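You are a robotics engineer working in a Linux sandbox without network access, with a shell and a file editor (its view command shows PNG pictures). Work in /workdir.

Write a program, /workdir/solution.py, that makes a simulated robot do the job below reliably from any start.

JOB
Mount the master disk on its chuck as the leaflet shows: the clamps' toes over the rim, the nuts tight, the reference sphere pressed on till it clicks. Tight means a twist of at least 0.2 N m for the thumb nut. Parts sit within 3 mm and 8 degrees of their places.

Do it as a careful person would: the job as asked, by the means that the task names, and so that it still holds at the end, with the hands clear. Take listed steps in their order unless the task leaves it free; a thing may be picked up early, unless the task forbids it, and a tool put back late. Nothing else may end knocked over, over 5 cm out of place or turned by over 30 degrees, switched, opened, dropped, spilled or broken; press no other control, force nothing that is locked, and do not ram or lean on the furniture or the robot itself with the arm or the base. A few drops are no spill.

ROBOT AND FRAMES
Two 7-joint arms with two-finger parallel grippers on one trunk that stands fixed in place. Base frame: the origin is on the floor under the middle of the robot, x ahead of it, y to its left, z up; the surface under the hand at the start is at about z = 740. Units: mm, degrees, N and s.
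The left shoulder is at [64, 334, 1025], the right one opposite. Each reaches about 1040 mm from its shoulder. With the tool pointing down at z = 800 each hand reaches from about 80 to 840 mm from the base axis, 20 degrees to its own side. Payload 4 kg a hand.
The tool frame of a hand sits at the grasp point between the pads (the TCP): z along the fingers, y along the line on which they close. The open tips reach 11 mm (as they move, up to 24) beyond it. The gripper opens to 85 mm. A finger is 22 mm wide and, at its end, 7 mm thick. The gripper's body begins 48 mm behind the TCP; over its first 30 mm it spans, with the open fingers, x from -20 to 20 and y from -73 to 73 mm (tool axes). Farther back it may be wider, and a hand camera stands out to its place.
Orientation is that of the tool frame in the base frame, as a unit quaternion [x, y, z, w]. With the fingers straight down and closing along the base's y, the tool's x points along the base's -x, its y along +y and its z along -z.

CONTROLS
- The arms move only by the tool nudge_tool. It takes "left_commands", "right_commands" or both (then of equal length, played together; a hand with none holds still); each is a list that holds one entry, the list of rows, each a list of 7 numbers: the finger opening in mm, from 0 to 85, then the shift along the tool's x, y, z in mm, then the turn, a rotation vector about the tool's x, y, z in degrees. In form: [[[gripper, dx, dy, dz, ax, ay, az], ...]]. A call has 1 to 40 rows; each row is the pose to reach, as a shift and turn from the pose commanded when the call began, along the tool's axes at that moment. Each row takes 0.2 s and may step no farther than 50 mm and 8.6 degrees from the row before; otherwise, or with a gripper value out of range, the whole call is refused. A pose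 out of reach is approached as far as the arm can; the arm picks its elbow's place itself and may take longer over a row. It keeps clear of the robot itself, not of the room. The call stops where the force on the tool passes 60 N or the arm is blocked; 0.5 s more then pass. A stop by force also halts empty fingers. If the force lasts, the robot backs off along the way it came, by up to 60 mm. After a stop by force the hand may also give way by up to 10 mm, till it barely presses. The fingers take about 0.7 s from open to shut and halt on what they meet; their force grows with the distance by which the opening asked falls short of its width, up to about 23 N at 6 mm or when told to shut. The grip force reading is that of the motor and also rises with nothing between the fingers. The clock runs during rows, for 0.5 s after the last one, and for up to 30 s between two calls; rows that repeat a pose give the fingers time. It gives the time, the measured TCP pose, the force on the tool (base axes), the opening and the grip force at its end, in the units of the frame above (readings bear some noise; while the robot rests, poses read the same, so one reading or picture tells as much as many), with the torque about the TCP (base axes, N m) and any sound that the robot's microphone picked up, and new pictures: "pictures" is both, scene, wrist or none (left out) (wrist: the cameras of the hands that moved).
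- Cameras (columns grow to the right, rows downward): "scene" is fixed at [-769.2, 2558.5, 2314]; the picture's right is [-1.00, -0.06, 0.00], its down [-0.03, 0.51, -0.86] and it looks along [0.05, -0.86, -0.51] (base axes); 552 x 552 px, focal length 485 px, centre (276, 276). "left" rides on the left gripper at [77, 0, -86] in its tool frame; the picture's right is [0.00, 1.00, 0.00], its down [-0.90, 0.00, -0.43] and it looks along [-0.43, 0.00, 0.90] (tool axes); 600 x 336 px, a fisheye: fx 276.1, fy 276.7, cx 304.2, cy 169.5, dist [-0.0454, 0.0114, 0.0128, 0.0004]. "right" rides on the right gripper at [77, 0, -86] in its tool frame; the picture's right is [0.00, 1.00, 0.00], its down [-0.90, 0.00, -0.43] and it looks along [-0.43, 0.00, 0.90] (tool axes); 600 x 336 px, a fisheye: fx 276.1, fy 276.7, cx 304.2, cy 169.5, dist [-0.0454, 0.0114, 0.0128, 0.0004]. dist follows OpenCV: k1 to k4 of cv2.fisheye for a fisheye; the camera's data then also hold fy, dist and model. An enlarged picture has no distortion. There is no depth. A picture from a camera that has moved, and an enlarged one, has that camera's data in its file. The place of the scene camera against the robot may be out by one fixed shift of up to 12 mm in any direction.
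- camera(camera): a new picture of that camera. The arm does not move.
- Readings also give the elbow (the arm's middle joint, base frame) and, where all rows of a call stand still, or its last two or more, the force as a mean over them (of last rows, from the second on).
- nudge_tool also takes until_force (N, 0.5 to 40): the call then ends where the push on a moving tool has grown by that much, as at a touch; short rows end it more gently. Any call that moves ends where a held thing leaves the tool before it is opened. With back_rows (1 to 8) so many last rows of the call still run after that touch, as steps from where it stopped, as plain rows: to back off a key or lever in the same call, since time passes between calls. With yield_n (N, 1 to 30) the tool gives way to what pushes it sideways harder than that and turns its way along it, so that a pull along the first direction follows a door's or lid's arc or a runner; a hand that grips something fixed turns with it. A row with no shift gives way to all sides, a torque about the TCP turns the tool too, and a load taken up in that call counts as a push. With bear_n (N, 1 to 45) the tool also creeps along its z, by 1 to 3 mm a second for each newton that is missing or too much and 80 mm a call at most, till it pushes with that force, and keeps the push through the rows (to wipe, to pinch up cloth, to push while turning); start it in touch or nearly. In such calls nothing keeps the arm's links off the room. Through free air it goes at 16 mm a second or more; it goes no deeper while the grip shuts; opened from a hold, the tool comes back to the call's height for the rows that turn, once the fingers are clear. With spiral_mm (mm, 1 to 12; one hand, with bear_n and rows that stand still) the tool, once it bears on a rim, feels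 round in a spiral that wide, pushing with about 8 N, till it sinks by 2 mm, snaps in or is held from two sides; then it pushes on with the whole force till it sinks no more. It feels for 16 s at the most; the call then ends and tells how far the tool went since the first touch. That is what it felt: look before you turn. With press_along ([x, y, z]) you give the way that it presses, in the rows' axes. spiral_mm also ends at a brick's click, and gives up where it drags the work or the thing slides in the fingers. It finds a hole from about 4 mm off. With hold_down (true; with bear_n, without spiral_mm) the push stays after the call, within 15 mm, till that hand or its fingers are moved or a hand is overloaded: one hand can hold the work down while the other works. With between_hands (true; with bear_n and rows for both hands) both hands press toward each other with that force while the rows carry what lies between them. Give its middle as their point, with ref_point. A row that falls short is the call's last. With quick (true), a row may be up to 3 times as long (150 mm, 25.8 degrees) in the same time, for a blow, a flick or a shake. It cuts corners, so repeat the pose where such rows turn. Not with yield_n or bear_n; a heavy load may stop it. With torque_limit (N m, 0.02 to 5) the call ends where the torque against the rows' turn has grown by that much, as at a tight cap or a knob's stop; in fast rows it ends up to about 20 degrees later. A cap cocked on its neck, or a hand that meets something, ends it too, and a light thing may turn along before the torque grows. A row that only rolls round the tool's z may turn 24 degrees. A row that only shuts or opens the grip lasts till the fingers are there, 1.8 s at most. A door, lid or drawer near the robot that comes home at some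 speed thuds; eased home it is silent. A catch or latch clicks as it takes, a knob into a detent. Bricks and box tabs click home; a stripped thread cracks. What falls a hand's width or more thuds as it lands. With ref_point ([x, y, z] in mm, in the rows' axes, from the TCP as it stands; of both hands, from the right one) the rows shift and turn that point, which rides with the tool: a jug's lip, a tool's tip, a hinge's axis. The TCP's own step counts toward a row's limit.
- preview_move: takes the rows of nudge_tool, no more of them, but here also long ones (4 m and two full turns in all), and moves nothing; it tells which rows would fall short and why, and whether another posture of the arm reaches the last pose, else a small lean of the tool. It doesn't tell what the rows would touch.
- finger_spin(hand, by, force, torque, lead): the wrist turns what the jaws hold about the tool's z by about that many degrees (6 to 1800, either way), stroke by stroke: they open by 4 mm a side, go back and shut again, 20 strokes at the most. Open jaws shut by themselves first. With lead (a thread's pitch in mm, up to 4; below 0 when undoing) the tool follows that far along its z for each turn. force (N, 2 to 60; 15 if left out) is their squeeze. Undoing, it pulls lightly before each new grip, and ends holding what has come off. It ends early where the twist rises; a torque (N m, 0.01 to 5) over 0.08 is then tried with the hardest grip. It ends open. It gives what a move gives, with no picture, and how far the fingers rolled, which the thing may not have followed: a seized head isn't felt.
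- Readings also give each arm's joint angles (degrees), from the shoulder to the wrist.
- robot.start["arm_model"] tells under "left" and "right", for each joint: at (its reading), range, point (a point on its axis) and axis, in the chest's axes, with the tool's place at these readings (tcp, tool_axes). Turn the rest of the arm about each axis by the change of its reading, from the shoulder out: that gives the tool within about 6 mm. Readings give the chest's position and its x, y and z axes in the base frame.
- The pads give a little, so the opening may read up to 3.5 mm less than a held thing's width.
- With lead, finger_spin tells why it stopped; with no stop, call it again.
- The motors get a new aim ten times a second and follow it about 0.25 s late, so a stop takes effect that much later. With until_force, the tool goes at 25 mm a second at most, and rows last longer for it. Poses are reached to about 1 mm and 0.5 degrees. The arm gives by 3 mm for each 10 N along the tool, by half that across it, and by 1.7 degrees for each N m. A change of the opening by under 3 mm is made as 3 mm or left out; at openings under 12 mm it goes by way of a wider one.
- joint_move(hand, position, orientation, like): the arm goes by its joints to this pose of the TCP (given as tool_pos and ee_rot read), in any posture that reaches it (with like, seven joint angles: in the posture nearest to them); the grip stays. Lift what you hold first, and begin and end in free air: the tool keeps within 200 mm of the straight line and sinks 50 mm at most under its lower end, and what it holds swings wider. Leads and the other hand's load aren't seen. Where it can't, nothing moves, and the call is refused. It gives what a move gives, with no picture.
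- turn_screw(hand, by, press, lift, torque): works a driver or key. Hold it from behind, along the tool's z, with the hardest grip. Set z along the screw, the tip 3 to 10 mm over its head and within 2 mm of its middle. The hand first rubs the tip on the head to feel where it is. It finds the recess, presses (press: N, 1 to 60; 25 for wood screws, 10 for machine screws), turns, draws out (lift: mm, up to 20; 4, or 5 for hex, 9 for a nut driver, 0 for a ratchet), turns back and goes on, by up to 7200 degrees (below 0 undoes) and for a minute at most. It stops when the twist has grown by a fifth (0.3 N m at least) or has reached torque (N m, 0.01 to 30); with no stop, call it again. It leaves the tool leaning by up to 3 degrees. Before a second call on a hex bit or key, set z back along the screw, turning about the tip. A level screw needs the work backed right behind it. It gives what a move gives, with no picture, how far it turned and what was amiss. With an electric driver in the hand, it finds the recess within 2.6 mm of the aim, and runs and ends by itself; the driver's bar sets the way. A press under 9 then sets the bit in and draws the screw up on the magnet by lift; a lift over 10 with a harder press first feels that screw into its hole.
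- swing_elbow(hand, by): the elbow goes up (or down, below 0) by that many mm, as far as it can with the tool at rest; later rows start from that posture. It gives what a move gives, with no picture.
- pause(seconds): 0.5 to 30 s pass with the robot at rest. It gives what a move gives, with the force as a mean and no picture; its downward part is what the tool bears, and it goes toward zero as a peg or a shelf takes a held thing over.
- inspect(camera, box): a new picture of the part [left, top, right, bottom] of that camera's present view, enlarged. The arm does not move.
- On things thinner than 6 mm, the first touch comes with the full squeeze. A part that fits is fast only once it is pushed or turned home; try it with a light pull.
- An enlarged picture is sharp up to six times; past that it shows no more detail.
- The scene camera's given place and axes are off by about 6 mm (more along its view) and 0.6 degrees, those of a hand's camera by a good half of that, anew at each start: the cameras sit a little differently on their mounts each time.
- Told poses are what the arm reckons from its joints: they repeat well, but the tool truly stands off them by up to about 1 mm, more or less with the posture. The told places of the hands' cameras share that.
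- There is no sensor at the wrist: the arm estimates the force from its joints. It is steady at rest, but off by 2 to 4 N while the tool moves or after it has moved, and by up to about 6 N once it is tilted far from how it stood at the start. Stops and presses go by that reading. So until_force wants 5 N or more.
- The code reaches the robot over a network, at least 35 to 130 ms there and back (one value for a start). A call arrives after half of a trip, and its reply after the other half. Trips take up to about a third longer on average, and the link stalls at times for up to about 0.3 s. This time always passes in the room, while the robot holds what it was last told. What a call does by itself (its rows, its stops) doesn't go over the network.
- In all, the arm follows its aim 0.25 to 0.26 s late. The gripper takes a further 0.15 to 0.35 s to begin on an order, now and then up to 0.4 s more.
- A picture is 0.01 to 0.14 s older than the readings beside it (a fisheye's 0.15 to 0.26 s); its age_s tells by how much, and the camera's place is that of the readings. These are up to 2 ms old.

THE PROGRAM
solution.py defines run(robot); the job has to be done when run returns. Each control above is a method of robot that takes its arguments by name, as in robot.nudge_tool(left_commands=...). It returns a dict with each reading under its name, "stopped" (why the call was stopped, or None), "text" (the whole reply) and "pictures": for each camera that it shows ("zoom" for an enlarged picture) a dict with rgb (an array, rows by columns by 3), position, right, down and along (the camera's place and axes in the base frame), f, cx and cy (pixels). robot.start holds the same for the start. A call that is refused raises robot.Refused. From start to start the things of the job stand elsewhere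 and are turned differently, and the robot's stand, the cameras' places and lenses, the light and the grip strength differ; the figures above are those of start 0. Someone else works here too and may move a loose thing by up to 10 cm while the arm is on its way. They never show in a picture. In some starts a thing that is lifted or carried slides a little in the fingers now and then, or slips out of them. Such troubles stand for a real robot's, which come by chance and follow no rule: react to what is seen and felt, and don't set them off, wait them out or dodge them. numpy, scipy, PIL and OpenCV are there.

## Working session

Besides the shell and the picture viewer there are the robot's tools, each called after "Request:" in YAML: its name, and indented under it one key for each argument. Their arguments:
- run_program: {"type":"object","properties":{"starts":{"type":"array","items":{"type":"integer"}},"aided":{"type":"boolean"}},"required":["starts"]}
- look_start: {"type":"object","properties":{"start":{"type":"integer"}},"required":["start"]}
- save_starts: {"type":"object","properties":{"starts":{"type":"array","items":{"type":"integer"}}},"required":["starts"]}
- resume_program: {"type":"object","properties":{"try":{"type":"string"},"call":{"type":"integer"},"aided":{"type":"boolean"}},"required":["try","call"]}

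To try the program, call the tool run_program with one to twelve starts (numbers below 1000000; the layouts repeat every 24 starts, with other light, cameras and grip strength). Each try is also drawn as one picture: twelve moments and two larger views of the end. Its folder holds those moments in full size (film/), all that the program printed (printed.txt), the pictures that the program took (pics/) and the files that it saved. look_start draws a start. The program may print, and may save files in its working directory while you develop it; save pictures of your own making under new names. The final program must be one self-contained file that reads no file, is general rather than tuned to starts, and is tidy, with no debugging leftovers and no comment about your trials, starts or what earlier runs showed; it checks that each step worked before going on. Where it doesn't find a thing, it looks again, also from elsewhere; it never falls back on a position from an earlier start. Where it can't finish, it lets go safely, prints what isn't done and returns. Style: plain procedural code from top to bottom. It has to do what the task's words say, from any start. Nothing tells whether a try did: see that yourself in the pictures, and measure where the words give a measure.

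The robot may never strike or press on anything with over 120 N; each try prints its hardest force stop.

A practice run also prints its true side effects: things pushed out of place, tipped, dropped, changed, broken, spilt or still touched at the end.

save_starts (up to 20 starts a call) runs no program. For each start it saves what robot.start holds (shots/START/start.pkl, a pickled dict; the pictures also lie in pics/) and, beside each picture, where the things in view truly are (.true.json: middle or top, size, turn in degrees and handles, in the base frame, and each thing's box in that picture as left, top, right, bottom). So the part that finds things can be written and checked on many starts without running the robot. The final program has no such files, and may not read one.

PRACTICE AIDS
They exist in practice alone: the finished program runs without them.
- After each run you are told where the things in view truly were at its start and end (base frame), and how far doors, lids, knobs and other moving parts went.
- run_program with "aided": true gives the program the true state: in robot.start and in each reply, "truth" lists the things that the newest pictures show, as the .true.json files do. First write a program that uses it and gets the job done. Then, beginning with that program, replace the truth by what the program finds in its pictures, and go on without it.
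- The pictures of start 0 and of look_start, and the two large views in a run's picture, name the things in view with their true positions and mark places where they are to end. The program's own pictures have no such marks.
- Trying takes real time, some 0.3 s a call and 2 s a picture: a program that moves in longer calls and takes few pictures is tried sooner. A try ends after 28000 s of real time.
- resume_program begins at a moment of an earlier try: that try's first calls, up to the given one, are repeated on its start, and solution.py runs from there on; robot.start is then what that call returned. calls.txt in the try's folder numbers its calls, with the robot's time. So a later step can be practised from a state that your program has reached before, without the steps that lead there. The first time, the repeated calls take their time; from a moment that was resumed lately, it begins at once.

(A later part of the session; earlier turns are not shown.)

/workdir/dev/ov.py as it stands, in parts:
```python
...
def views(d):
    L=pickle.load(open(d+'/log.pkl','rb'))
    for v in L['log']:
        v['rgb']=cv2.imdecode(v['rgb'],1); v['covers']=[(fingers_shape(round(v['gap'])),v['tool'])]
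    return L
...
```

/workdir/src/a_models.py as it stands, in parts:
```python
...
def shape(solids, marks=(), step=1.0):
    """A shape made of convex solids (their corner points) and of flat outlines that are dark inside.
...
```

```bash
cd /workdir; cat src/f_mount.py src/g_run.py src/t_dev.py; cat dev/ed.py dev/ov.py lg.sh
```

```text
# ---------------------------------------------------------------- mounting

def measure_grip(s, view):
    """Measures how the part sits in the fingers, also where it has slid in them."""
    kind, tool = s["held"], view["tool"]
    axes = tool[:3, [0, 2, 1]] * (1, 1, -1)
    twist = 1.5 if kind == "clamp" else 0.01
    pose, support = refine(view, kind, tool @ s["grip"], (1.5, 0.15, 0.4, 0.7, twist, 1.0), axes=axes)
    if support < 0.7:
        middle = frame((0, 0, 15))
        guesses = [tool @ middle @ frame(turn=(0, tilt, 0)) @ inv(middle) @ s["grip"] for tilt in range(-24, 25, 6)]
        slid, slid_support = best_fit(view, kind, search(view, kind, guesses, 12, 0.8, axes=axes)[:3],
                                      (3, 3, 0.4, 0.7, twist, 5), axes=axes)
        if slid_support > support + 0.08:
            pose, support = slid, slid_support
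    if support < 0.45:
        raise Setback(f"the {kind} isn't to be seen in the fingers")
    s["grip"] = inv(tool) @ pose


def measure_plate(s, view, kind, pose):
    """The plate's pose as the arm reckons it from where it is, seen past the part at this pose."""
    covers = [(SHAPES[kind], pose), *mounted_shapes(s)]
    pose, support = refine(view, "plate", s["plate"], (1.5, 1.5, 0.4, 0.15, 0.15, 0.2), covers)
    if support < 0.5:
        raise Setback("the plate isn't where it was")
    return pose


def bring_over(s, seat):
    """Brings the held part just over its pin. Gives the tool's pose for the part fully home."""
    kind, entry = s["held"], PARTS[s["held"]]["entry"]
    travel(s, raised(holding_pose(kind, s["grip"], s["plate"] @ seat), entry + 22))
    view = look(s)
    measure_grip(s, view)
    goal = holding_pose(kind, s["grip"], measure_plate(s, view, kind, view["tool"] @ s["grip"]) @ seat)
    settle(s, raised(goal, entry + 3))
    return goal


def lower_on(s, seat):
    """Lowers the held part on to its seat and lets go of it."""
    for attempt in range(4):
        goal = bring_over(s, seat)
        left = lower(s, goal, 10)
        if attempt and left > 2:
            call(s, "nudge_tool", right_commands=[[[s["gap"], 0, 0, 0, 0, 0, 0]] * 2], bear_n=10, spiral_mm=3)
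            left = lower(s, at(tool_pose(s), (*tool_pose(s)[:2, 3], goal[2, 3])), 10)
        if left < 2:
            return let_go(s)
    raise Setback(f"the {s['held']} doesn't go home")


def helix(stud, tool, start, end, step):
    """Tool poses that turn clockwise about a stud, from one angle to another, following the thread."""
    angles = np.linspace(start, end, 2 + int(abs(end - start) / step))[1:]
    return [stud @ frame((0, 0, -angle / 360), (0, 0, -angle)) @ inv(stud) @ tool for angle in angles]


def start_thread(s, seat):
    """Sets the held nut on its stud and gives it a first stroke, till it stands a light pull.
    Gives the stud's pose and the tool's pose at the stroke's start."""
    for _ in range(4):
        goal = bring_over(s, seat)
        stud, height = goal @ s["grip"], lower(s, raised(goal, 6), 6) + 6
        if 4 < height < 9.5:
            tool = raised(goal, height - 1.2)
            follow(s, helix(stud, tool, 0, STROKE, 6))
            if move(s, raised(tool_pose(s), 6), step=1, until_force=7):
                return stud, raised(tool, 1)
    raise Setback("the nut doesn't take the thread")


def stroke(s, stud, tool, angle, step, limit):
    """Grips the nut afresh with the tool at this pose, and turns it by up to an angle in rows of step degrees.
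    Gives the angle turned, and whether the nut resisted with the limit's twist."""
    def turned():
        return yaw_of(tool) - yaw_of(tool_pose(s), yaw_of(tool))

    set_gap(s, PARTS["nut"]["width"] + 9)
    follow(s, helix(stud, tool, turned(), 0, 7.5))
    set_gap(s, 0)
    if opening(s) < PARTS["nut"]["width"] - 4:
        raise Setback("the nut has left its stud")
    stopped = follow(s, helix(stud, tool, 0, angle, step), torque_limit=limit)
    return turned(), "torque grew" in (stopped or "")


def screw_on(s, seat):
    """Screws the held nut down stroke by stroke. Once it resists, it has to stand the twist in two
    slow strokes as well; two firmer ones then add a margin."""
    stud, top = start_thread(s, seat)
    s["held"], total, in_a_row = None, STROKE, 0
    for _ in range(40):
        tool, limit = raised(top, -min(total / 360, 6.5)), TIGHT if total < 2700 else LEAST
        angle, resisted = stroke(s, stud, tool, *((19, 1) if in_a_row else (STROKE, 6)), limit)
        total, in_a_row = total + angle, in_a_row + 1 if resisted else 0
        if in_a_row == 3:
            for _ in range(2):
                stroke(s, stud, tool, 19, 1, FIRM)
            return let_go(s)
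    raise Setback("the nut doesn't come tight")


def press_on(s, seat):
    """Presses the held sphere on to the hub till it clicks."""
    for _ in range(4):
        goal = bring_over(s, seat)
        s["heard"] = ""
        if lower(s, raised(goal, 3), 10) > 2:
            continue
        for force in (24, 36):
            move(s, raised(goal, -28), step=1.2, until_force=force)
            if "snap" in s["heard"] or "click" in s["heard"]:
                return let_go(s)
    raise Setback("the sphere doesn't click")


def is_seated(s, kind, seat):
    """Looks at a slant whether a part sits on its seat."""
    hover(s, apply(s["plate"] @ seat, (0, 0, 15)), (15, 25))
    view = look(s)
    target = measure_plate(s, view, kind, s["plate"] @ seat) @ seat
    covers = [(SHAPES["plate"], s["plate"]), *mounted_shapes(s)]
    spread = (0.3, 0.3, 4, 1, 1, 3 if kind == "clamp" else 0.01)
    pose, support = best_fit(view, kind, [raised(target, dz) for dz in (0, 3, 6)], spread, covers=covers)
    off = inv(target) @ pose
    return support > 0.5 and np.linalg.norm(off[:3, 3]) < 1.8 and np.linalg.norm(turn_of(off)) < 5


# ---------------------------------------------------------------- the job

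def free_hand(s):
    """Sets down what the hand still holds, and lifts the hand."""
    if s["held"] and opening(s) > 10:
        rise(s)
        set_down(s)
    s["held"] = None
    set_gap(s, 50)
    rise(s)


def mount_part(s, kind, seat):
    """Mounts one part and checks it, with fresh looks after each setback."""
    if kind == "sphere":
        s["clear"] = 108.0
    for attempt in range(6):
        try:
            if attempt:
                free_hand(s)
                survey(s)
                map_loose_things(s)
            fetch(s, kind, seat)
            {"nut": screw_on, "sphere": press_on}.get(kind, lower_on)(s, seat)
            if not is_seated(s, kind, seat):
                raise Setback(f"the {kind} doesn't sit on its seat")
            s["mounted"].append((kind, seat))
            return
        except Setback as setback:
            trouble = setback
    raise trouble


def run(robot):
    s = begin(robot)
    try:
        park_left_hand(s)
        find_plate(s)
        for kind, seat in STEPS:
            mount_part(s, kind, seat)
        print("The master disk is mounted.")
    except Setback as setback:
        print(f"Stopped, as {setback}. Not done:", ", ".join(kind for kind, _ in STEPS[len(s["mounted"]):]))
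    try:
        free_hand(s)
        travel(s, downward((430, -540, BENCH + 330), 0))
    except Setback as setback:
        print(f"The hand isn't back, as {setback}.")


import pickle,time,sys,zlib
LOG=[]; CK={}; OUT=open('log.txt','w')
def fmt(a): return ' '.join(str(np.round(x,2).tolist() if isinstance(x,(np.ndarray,np.floating,float)) else x) for x in a)
def P(*a): OUT.write(fmt(a)+'\n'); OUT.flush()
def Q(*a): P(*a); print(fmt(a)[:170])
def dev(robot):
    class R:
        start=robot.start; Refused=robot.Refused
        def __getattr__(self,n):
            def f(**k):
                o=getattr(robot,n)(**k); CK['n']=CK.get('n',0)+1
                if o.get('truth'): CK['truth']=o['truth']
                extra={a:b for a,b in o.items() if not a.startswith(('left','right','chest','stopped')) and a not in('clock','text','pictures','truth','head pan, tilt') and b}
                if n=='nudge_tool' and o.get('right_grip_force',0)>CK.get('gf',0): CK['gf']=o['right_grip_force']
                if (o.get('stopped') and 'torque grew' not in o['stopped']) or extra or n=='finger_spin' or 'spiral_mm' in k or CK.get('all'):
                    P('  #',CK['n'],n,(o.get('stopped') or '').split(';')[0].replace('stopped in ','').replace('(right hand)','')[:150],extra or '','pos',o.get('right_tool_pos'),'F',o.get('right_force'),'gap',o.get('right_finger_gap'))
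                return o
            return f
    G=globals()
    def wrap(name,after=None,before=None):
        f0=G[name]
        def f(*a,**k):
            if before: before(*a,**k)
            try: r=f0(*a,**k)
            except Setback as e:
                if not getattr(e,'seen',0): Q('  !',CK['n'],name,e); e.seen=1
                raise
            if after: after(r,*a,**k)
            return r
        G[name]=f
    def lk(v,s,box=WORK_BOX):
        v['id']=len(LOG); v['fits']=[]
        LOG.append({k:v[k] for k in v if k!='covers'}|dict(gap=opening(s),call=CK['n'],truth=CK.get('truth'),held=s['held'],grip=s['grip'],mounted=list(s['mounted']),plate=s['plate']))
    wrap('look',lk)
    def rf(r,view,kind,guess,*a,**k):
        if 'fits' in view: view['fits'].append((kind,r[0],r[1],guess))
    wrap('refine',rf)
    def sup(v,kind): return max([f[2] for f in v['fits'] if f[0]==kind],default=0.)
    wrap('fit_loose',lambda r,s,v,kind,spot,*a,**k: P(' v',v['id'],'loose',kind,None if r[0] is None else r[0][:3,3],None if r[0] is None else (turn_of(r[0]).round().tolist(),round(lean(r[1]))),r[2]))
    wrap('measure_grip',lambda r,s,v: P(' v',v['id'],'grip',s['grip'][:3,3],'was',LOG[v['id']]['grip'][:3,3],'tilt',s['grip'][:2,2]*57.3,sup(v,s['held']),'gap',opening(s)))
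    wrap('measure_plate',lambda r,s,v,*a: P(' v',v['id'],'plate',None if r is None else (r-s['plate'])[:3,3],sup(v,'plate')))
    wrap('bring_over',lambda r,s,seat: P(' goal',r[:3,3],'off',(tool_pose(s)-r)[:3,3],'call',CK['n']))
    def st(r,s,kind,seat):
        v=LOG[-1]; f=max(v['fits'][-3:],key=lambda f:f[2]); o=inv(v['fits'][-3][3])@f[1]; (P if r else Q)(' v',v['id'],'seated',kind,r,o[:3,3],turn_of(o),f[2],'call',CK['n'],'t',s['reply']['clock'])
    wrap('is_seated',st)
    wrap('survey',lambda r,s,shift=0: P(' survey',shift,'call',CK['n']))
    wrap('set_down',lambda r,s,*a: P(' set down',r[:3,3],'call',CK['n']))
    wrap('pick',lambda r,s,kind,place,lie,plan: P(' took',kind,'gap',opening(s),'call',CK['n']))
    wrap('plan_grasp',lambda r,s,kind,place,lie,seat: P(' plan','pitch',round(np.degrees(np.arcsin(-r['tool'][2,0]))),'turn',round(yaw_of(r['tool'])-bearing(r['tool'][:3,3])),'w',r['width'],'then',None if r['lie'] is None else round(lean(r['lie'])),'score',float(r['score'])))
    def sk(r,s,stud,tool,angle,step,limit):
        CK['tot']=CK.get('tot',112)+r[0]; CK.setdefault('sk',[]).append(f"{CK['tot']:.0f}{'s' if step<2 else ''}{'!' if r[1] else ''}") if r[1] or step<2 else 0
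    wrap('stroke',sk)
    wrap('screw_on',lambda r,s,seat: P(' strokes',*CK.pop('sk'),CK.pop('tot')))
    wrap('lower',lambda r,s,goal,f: P('  lower left',r,(tool_pose(s)-goal)[:2,3]))
    g0=G['go']
    def go_(s,goal,**k):
        a=tool_pose(s); j=s['reply']['right_joint angles']
        try: g0(s,goal,**k)
        except Setback as e:
            P('  go from',a[:3,3],j,'to',goal[:3,3],'yaw',yaw_of(goal),k,'lean',lean(goal),'got',tool_pose(s)[:3,3],present_yaw(s),s['reply']['right_joint angles']); raise
    G['go']=go_
    def ck(s,kind,seat):
        CK['s']=s; P(kind.upper(),len(s['mounted']),'call',CK.get('n',0))
        d={k:v for k,v in s.items() if k not in('robot','survey','reply')}
        d['maps']={k:(v*255).astype(np.uint8) for k,v in s['maps'].items()}
        open(f"ck_{CK.get('n',0)}.z",'wb').write(zlib.compress(pickle.dumps(d),1))
    wrap('mount_part',before=ck)
    wrap('begin',lambda r,robot: CK.update(s=r))
    for n in('fetch','lower_on','press_on','find_plate','free_hand','start_thread','find_part'): wrap(n)
    return R()
def dump():
    s=CK['s']; P('grip force',CK.get('gf'))
    for v in LOG:
        for k in [k for k in v if isinstance(k,tuple)]: del v[k]
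        v['rgb']=cv2.imencode('.jpg',v['rgb'],[cv2.IMWRITE_JPEG_QUALITY,97,cv2.IMWRITE_JPEG_SAMPLING_FACTOR,cv2.IMWRITE_JPEG_SAMPLING_FACTOR_444])[1]
    pickle.dump(dict(log=LOG,**{k:s.get(k) for k in('mount','plate','leaflet','bench')}),open('log.pkl','wb'))
def restore(robot,path):
    s=pickle.loads(zlib.decompress(open(path,'rb').read())); s['maps']={k:(v/255.).astype(np.float32) for k,v in s['maps'].items()}
    s.setdefault('clear',74.); s.setdefault('heard',''); s['robot']=robot; s['reply']=robot.start; CK['n']=int(path.split('_')[-1][:-2]); CK['s']=s
    return s
real_run=run
def run(robot):
    try:
        if RESUME:
            s=restore(dev(robot),RESUME)
            if 'experiment' in globals(): return experiment(s)
            for kind,seat in STEPS[len(s['mounted']):]: mount_part(s,kind,seat)
        else: real_run(dev(robot))
    finally: dump()
def sub(f,a,b):
    f='/workdir/src/'+f; t=open(f).read(); assert t.count(a)==1,(f,a,t.count(a)); open(f,'w').write(t.replace(a,b))
def func(f,name,new):
    import re
    f='/workdir/src/'+f; t=open(f).read(); i=t.index('def '+name+'(')
    m=re.search(r'\n\n\n(?=\S)|\n*\Z',t[i:]); open(f,'w').write(t[:i]+new.strip('\n')+t[i+m.start():])
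A,B,C,D,P,F,G,T='a_models.py b_vision.py c_arm.py d_survey.py e_pick.py f_mount.py g_run.py t_dev.py'.split()
# ov.py run cols scale ids...   overlays of the best fits
exec(open('/workdir/dev/viz.py').read())
def views(d):
    L=pickle.load(open(d+'/log.pkl','rb'))
    for v in L['log']:
        v['rgb']=cv2.imdecode(v['rgb'],1); v['covers']=[(fingers_shape(round(v['gap'])),v['tool'])]
    return L
def overlay(v):
    best={}
    for k,p,sup,g in v['fits']:
        if sup>=best.get(k,(None,-1))[1]: best[k]=(p,sup)
    cov=[(SHAPES[k],v['plate']@p) for k,p in v['mounted']]+([(SHAPES[v['held']],best[v['held']][0])] if v['held'] in best else [])
    im=draw(v,[(k,p) for k,(p,_) in best.items()],covers=cov)
    im=cv2.resize(im,(600,600)) if im.shape[0]!=600 else im
    cv2.putText(im,f"{v['id']} "+' '.join(f'{k} {x[1]:.2f}' for k,x in best.items()),(5,25),0,.8,(255,255,0),2)
    return im
def sheet(ims,cols,scale,out='/workdir/pics/m0.png'):
    while len(ims)%cols: ims.append(ims[0]*0)
    a=np.vstack([np.hstack(ims[i:i+cols]) for i in range(0,len(ims),cols)])
    Image.fromarray(cv2.resize(a,None,fx=scale,fy=scale,interpolation=cv2.INTER_AREA)).save(out)
if __name__=='__main__':
    L=views(glob.glob('/workdir/runs/'+sys.argv[1])[0])
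    sheet([overlay(L['log'][int(i)]) for i in sys.argv[4:]],int(sys.argv[2]),float(sys.argv[3]))
#!/bin/bash
sed 's/the force on the tool changed by as much as was asked/FORCE/; s/the torque grew by the amount asked/TORQUE/; s/nudge_tool //' /workdir/runs/$1/log.txt | cut -c1-${W:-190}
```

```bash
cd /workdir; ls runs | tail -30; ls runs/023_start0 runs/023_start0/film; for r in 0 1 5 6; do echo == $r; ./lg.sh 023_start$r | grep -n -B4 -A8 "left the tool" | head -40; done; cat dev/viz.py
```

```text
011_start3
011_start4
011_start5
011_start6
011_start7
011_start8
011_start9
012_start1
013_start1
014_start1
015_start0
015_start1
015_start4
016_start4
017_start4
018_start4
019_start1
019_start4
020_start4
021_start4
022_start4
023_start0
023_start1
023_start11
023_start2
023_start3
023_start5
023_start6
023_start8
024_start8
runs/023_start0:
calls.txt
ck_107.z
ck_130.z
ck_154.z
ck_180.z
ck_32.z
ck_59.z
ck_83.z
film
film.png
log.pkl
log.txt
pics
printed.txt
solution.py

runs/023_start0/film:
00_0s.png
01_43s.png
02_93s.png
03_148s.png
04_213s.png
05_292s.png
06_410s.png
07_565s.png
08_736s.png
09_906s.png
10_1058s.png
11_1191s.png
== 0
76- plan pitch 10 turn 185 w 20 then None score -3.26
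77- v 35 loose clamp [543.7, -427.5, 740.09] ([-0.0, -0.0, 174.0], 0) 0.87
78-  lower left -3.02 [0.86, -0.38]
79- took clamp gap 20.0 call 192
80:  # 193 row 7 : the held thing left the tool  pos [623.6, -427.5, 846.4] F [-0.8, 0.9, 0.1] gap 0.0
81-  go from [545.3, -427.8, 848.0] [-17.8, 44.2, -12.4, 80.7, 10.2, 66.1, -2.4] to [777.74, -430.22, 846.83] yaw 306.1 {'yaw': np.float64(306.0950996087398)} lean 170.0 got [623.6, -427.5, 846
82:  ! 193 bring_over a move didn't arrive: stopped in row 7 (right hand): the held thing left the tool; the commanded pose is now the measured one
83- survey 0 call 214
84- v 42 loose clamp [580.08, -377.01, 740.16] ([-0.0, 0.0, 38.0], 0) 0.36
85- survey 40 call 237
86- survey -40 call 256
87- survey 0 call 275
88- survey 40 call 294
89- v 67 loose clamp [580.19, -376.61, 740.16] ([-0.0, 0.0, 38.0], 0) 0.36
90- survey -40 call 316
== 1
28- plan pitch 0 turn 54 w 22 then None score -0.02
29- v 19 loose rest [416.84, -294.36, 740.24] ([0.0, -0.0, 0.0], 0) 0.91
30-  lower left -3.15 [-0.23, 0.37]
31- took rest gap 22.1 call 95
32:  # 96 row 8 : the held thing left the tool  pos [599.4, -466.4, 840.9] F [-0.2, -0.4, -1.2] gap 0.0
33-  go from [415.9, -294.1, 840.9] [20.9, 25.4, 20.4, 120.4, -14.4, 36.6, -110.6] to [634.3, -498.68, 840.44] yaw 33.9 {'yaw': np.float64(33.89504172509294)} lean 179.86 got [599.4, -466.4, 84
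34:  ! 96 bring_over a move didn't arrive: stopped in row 8 (right hand): the held thing left the tool; the commanded pose is now the measured one
35- survey 0 call 116
36- v 26 loose rest [500.34, -94.8, 740.27] ([0.0, 0.0, -0.0], 0) 0.3
37- survey 40 call 139
38- v 33 loose rest [710.82, -82.28, 740.29] ([0.0, 0.0, -0.0], 0) 0.39
39- survey -40 call 162
40- v 40 loose rest [570.62, -82.74, 740.27] ([-0.0, 0.0, 0.0], 0) 0.34
41- survey 0 call 184
42- survey 40 call 203
== 5
79- plan pitch 0 turn 314 w 20 then None score -2.63
80- v 41 loose clamp [532.7, -578.55, 739.57] ([0.0, -0.0, -73.0], 0) 0.85
81-  lower left -2.83 [1.0, -0.25]
82- took clamp gap 20.1 call 234
83:  # 235 row 13 : the held thing left the tool  pos [550.7, -437.0, 845.2] F [-0.1, 1.1, -1.1] gap 0.0
84-  go from [532.6, -578.9, 845.9] [-31.3, 41.8, -5.7, 84.2, 4.5, 54.1, 131.0] to [566.17, -320.67, 845.97] yaw 128.31 {'yaw': np.float64(128.31326663082473)} lean 179.89 got [550.7, -437.0, 8
85:  ! 235 bring_over a move didn't arrive: stopped in row 13 (right hand): the held thing left the tool; the commanded pose is now the measured one
86- survey 0 call 256
87- v 48 loose clamp [615.97, -566.59, 739.64] ([-0.0, -0.0, 155.0], 0) 0.33
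88- survey 40 call 279
89- v 55 loose clamp [582.56, -574.7, 739.65] ([0.0, 0.0, 158.0], 0) 0.93
90- plan pitch 0 turn 183 w 20 then None score -19.02
91- v 56 loose clamp [583.43, -574.83, 739.6] ([-0.0, 0.0, 158.0], 0) 0.84
92-  lower left -2.97 [0.18, -0.18]
93- took clamp gap 20.1 call 290
== 6
64- plan pitch 0 turn 162 w 20 then None score -0.51
65- v 31 loose clamp [563.76, -417.57, 740.01] ([0.0, 0.0, -28.0], 0) 1.0
66-  lower left -3.17 [0.53, -0.13]
67- took clamp gap 20.0 call 168
68:  # 169 row 9 : the held thing left the tool  pos [639.2, -427.0, 845.1] F [-0.1, 1.5, -0.6] gap 0.0
69-  go from [564.1, -417.4, 846.8] [-20.3, 40.5, -16.6, 88.9, 13.1, 52.5, -28.8] to [682.09, -432.45, 845.87] yaw 56.15 {'yaw': np.float64(56.14640113744201)} lean 179.66 got [639.2, -427.0, 8
70:  ! 169 bring_over a move didn't arrive: stopped in row 9 (right hand): the held thing left the tool; the commanded pose is now the measured one
71- survey 0 call 189
72- v 38 loose clamp [616.55, -473.43, 739.99] ([-0.0, 0.0, -93.0], 0) 0.32
73- survey 40 call 212
74- v 45 loose clamp [768.37, -640.35, 739.84] ([-0.0, 0.0, -41.0], 0) 0.84
75- plan pitch -18 turn 163 w 20 then None score -4.6
76- v 46 loose clamp [769.2, -640.65, 739.93] ([0.0, -0.0, -41.0], 0) 0.96
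77-  lower left -3.24 [0.46, 0.64]
78- took clamp gap 20.0 call 225
import os; os.environ['OMP_NUM_THREADS']='1'
import sys,pickle,glob,numpy as np,cv2
from PIL import Image
np.set_printoptions(precision=2,suppress=True,linewidth=160)
for f in sorted(glob.glob('/workdir/src/[a-r]_*.py')): exec(compile(open(f).read(),f,'exec'))
def draw(view,items,scale=1,gamma=0.7,covers=()):
    im=(255*(view['rgb']/255.)**gamma).astype(np.uint8)
    im=cv2.resize(im,None,fx=scale,fy=scale,interpolation=cv2.INTER_CUBIC)
    cols=[(255,0,0),(0,255,0),(255,0,255),(0,255,255),(255,255,0)]
    for i,(kind,pose) in enumerate(items):
        if pose is None: continue
        e,p,n=visible_edges(view,kind,pose,covers)
        for u in (p+0.5)*scale-0.5:
            cv2.circle(im,(int(round(u[0]*16)),int(round(u[1]*16))),8,cols[i%5],-1,cv2.LINE_AA,4)
    return im
def fingers(gap):
    tip=finger_reach(gap)
    return shape([np.array([(x,s*(gap/2+dy),z) for x in(-11,11) for dy in (0,6.6) for z in (tip-34.5,tip)]) for s in (1,-1)],step=1.0)
```

View /workdir/start0/pics/000_scene.png

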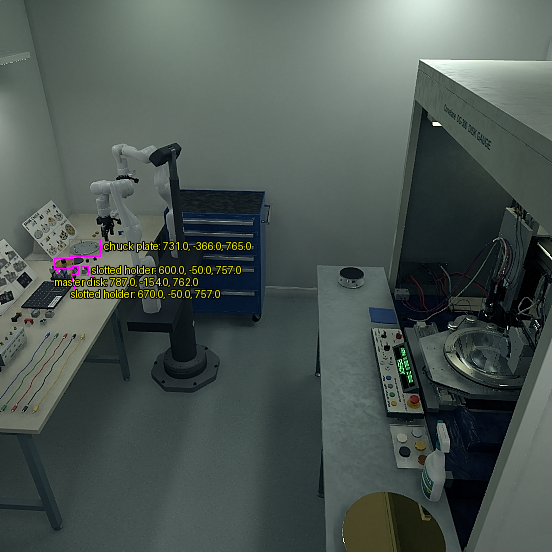

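```bash
cd /workdir; cat > dev/q1.py <<'E'
exec(open('/workdir/dev/ov.py').read().split("if __name__")[0])
ims=[]
for r,i,j in (('0',42,37),('5',48,43),('6',38,33),('1',26,21)):
    L=views('/workdir/runs/023_start'+r)
    ims.append((cv2.resize(L['log'][i]['rgb'],(336,336)),L['log'][j]['rgb']))
    print(r,[ (v['id'],np.median(v['rgb'][:v['rgb'].shape[0]//2],(0,1)).astype(int).tolist()) for v in L['log'][:16]])
a=np.vstack([np.hstack(p) for p in ims]); Image.fromarray(a).save('pics/m0.png')
E
python3 dev/q1.py
```

```text
0 [(0, [111, 119, 106]), (1, [122, 130, 115]), (2, [107, 114, 101]), (3, [121, 129, 114]), (4, [140, 149, 132]), (5, [131, 139, 123]), (6, [116, 124, 113]), (7, [110, 116, 104]), (8, [119, 127, 115]), (9, [121, 130, 118]), (10, [110, 118, 106]), (11, [106, 115, 97]), (12, [101, 111, 108]), (13, [112, 123, 115]), (14, [118, 126, 113]), (15, [110, 118, 106])]
5 [(0, [165, 156, 130]), (1, [149, 142, 119]), (2, [156, 149, 126]), (3, [149, 141, 119]), (4, [168, 159, 135]), (5, [166, 158, 134]), (6, [138, 131, 113]), (7, [152, 144, 122]), (8, [156, 151, 131]), (9, [169, 161, 140]), (10, [141, 132, 113]), (11, [152, 143, 122]), (12, [144, 144, 135]), (13, [151, 150, 139]), (14, [144, 137, 116]), (15, [136, 129, 110])]
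6 [(0, [104, 113, 103]), (1, [115, 124, 113]), (2, [115, 124, 114]), (3, [125, 134, 123]), (4, [126, 136, 124]), (5, [128, 138, 125]), (6, [109, 118, 110]), (7, [102, 110, 101]), (8, [111, 122, 115]), (9, [110, 120, 112]), (10, [87, 95, 89]), (11, [89, 96, 89]), (12, [75, 83, 77]), (13, [95, 104, 96]), (14, [94, 102, 94]), (15, [101, 110, 101])]
1 [(0, [106, 108, 98]), (1, [105, 108, 97]), (2, [101, 105, 94]), (3, [121, 123, 112]), (4, [108, 110, 100]), (5, [107, 110, 99]), (6, [113, 117, 110]), (7, [100, 103, 93]), (8, [124, 128, 118]), (9, [116, 119, 110]), (10, [113, 116, 106]), (11, [102, 105, 95]), (12, [102, 111, 111]), (13, [107, 116, 114]), (14, [110, 111, 100]), (15, [104, 107, 96])]
```

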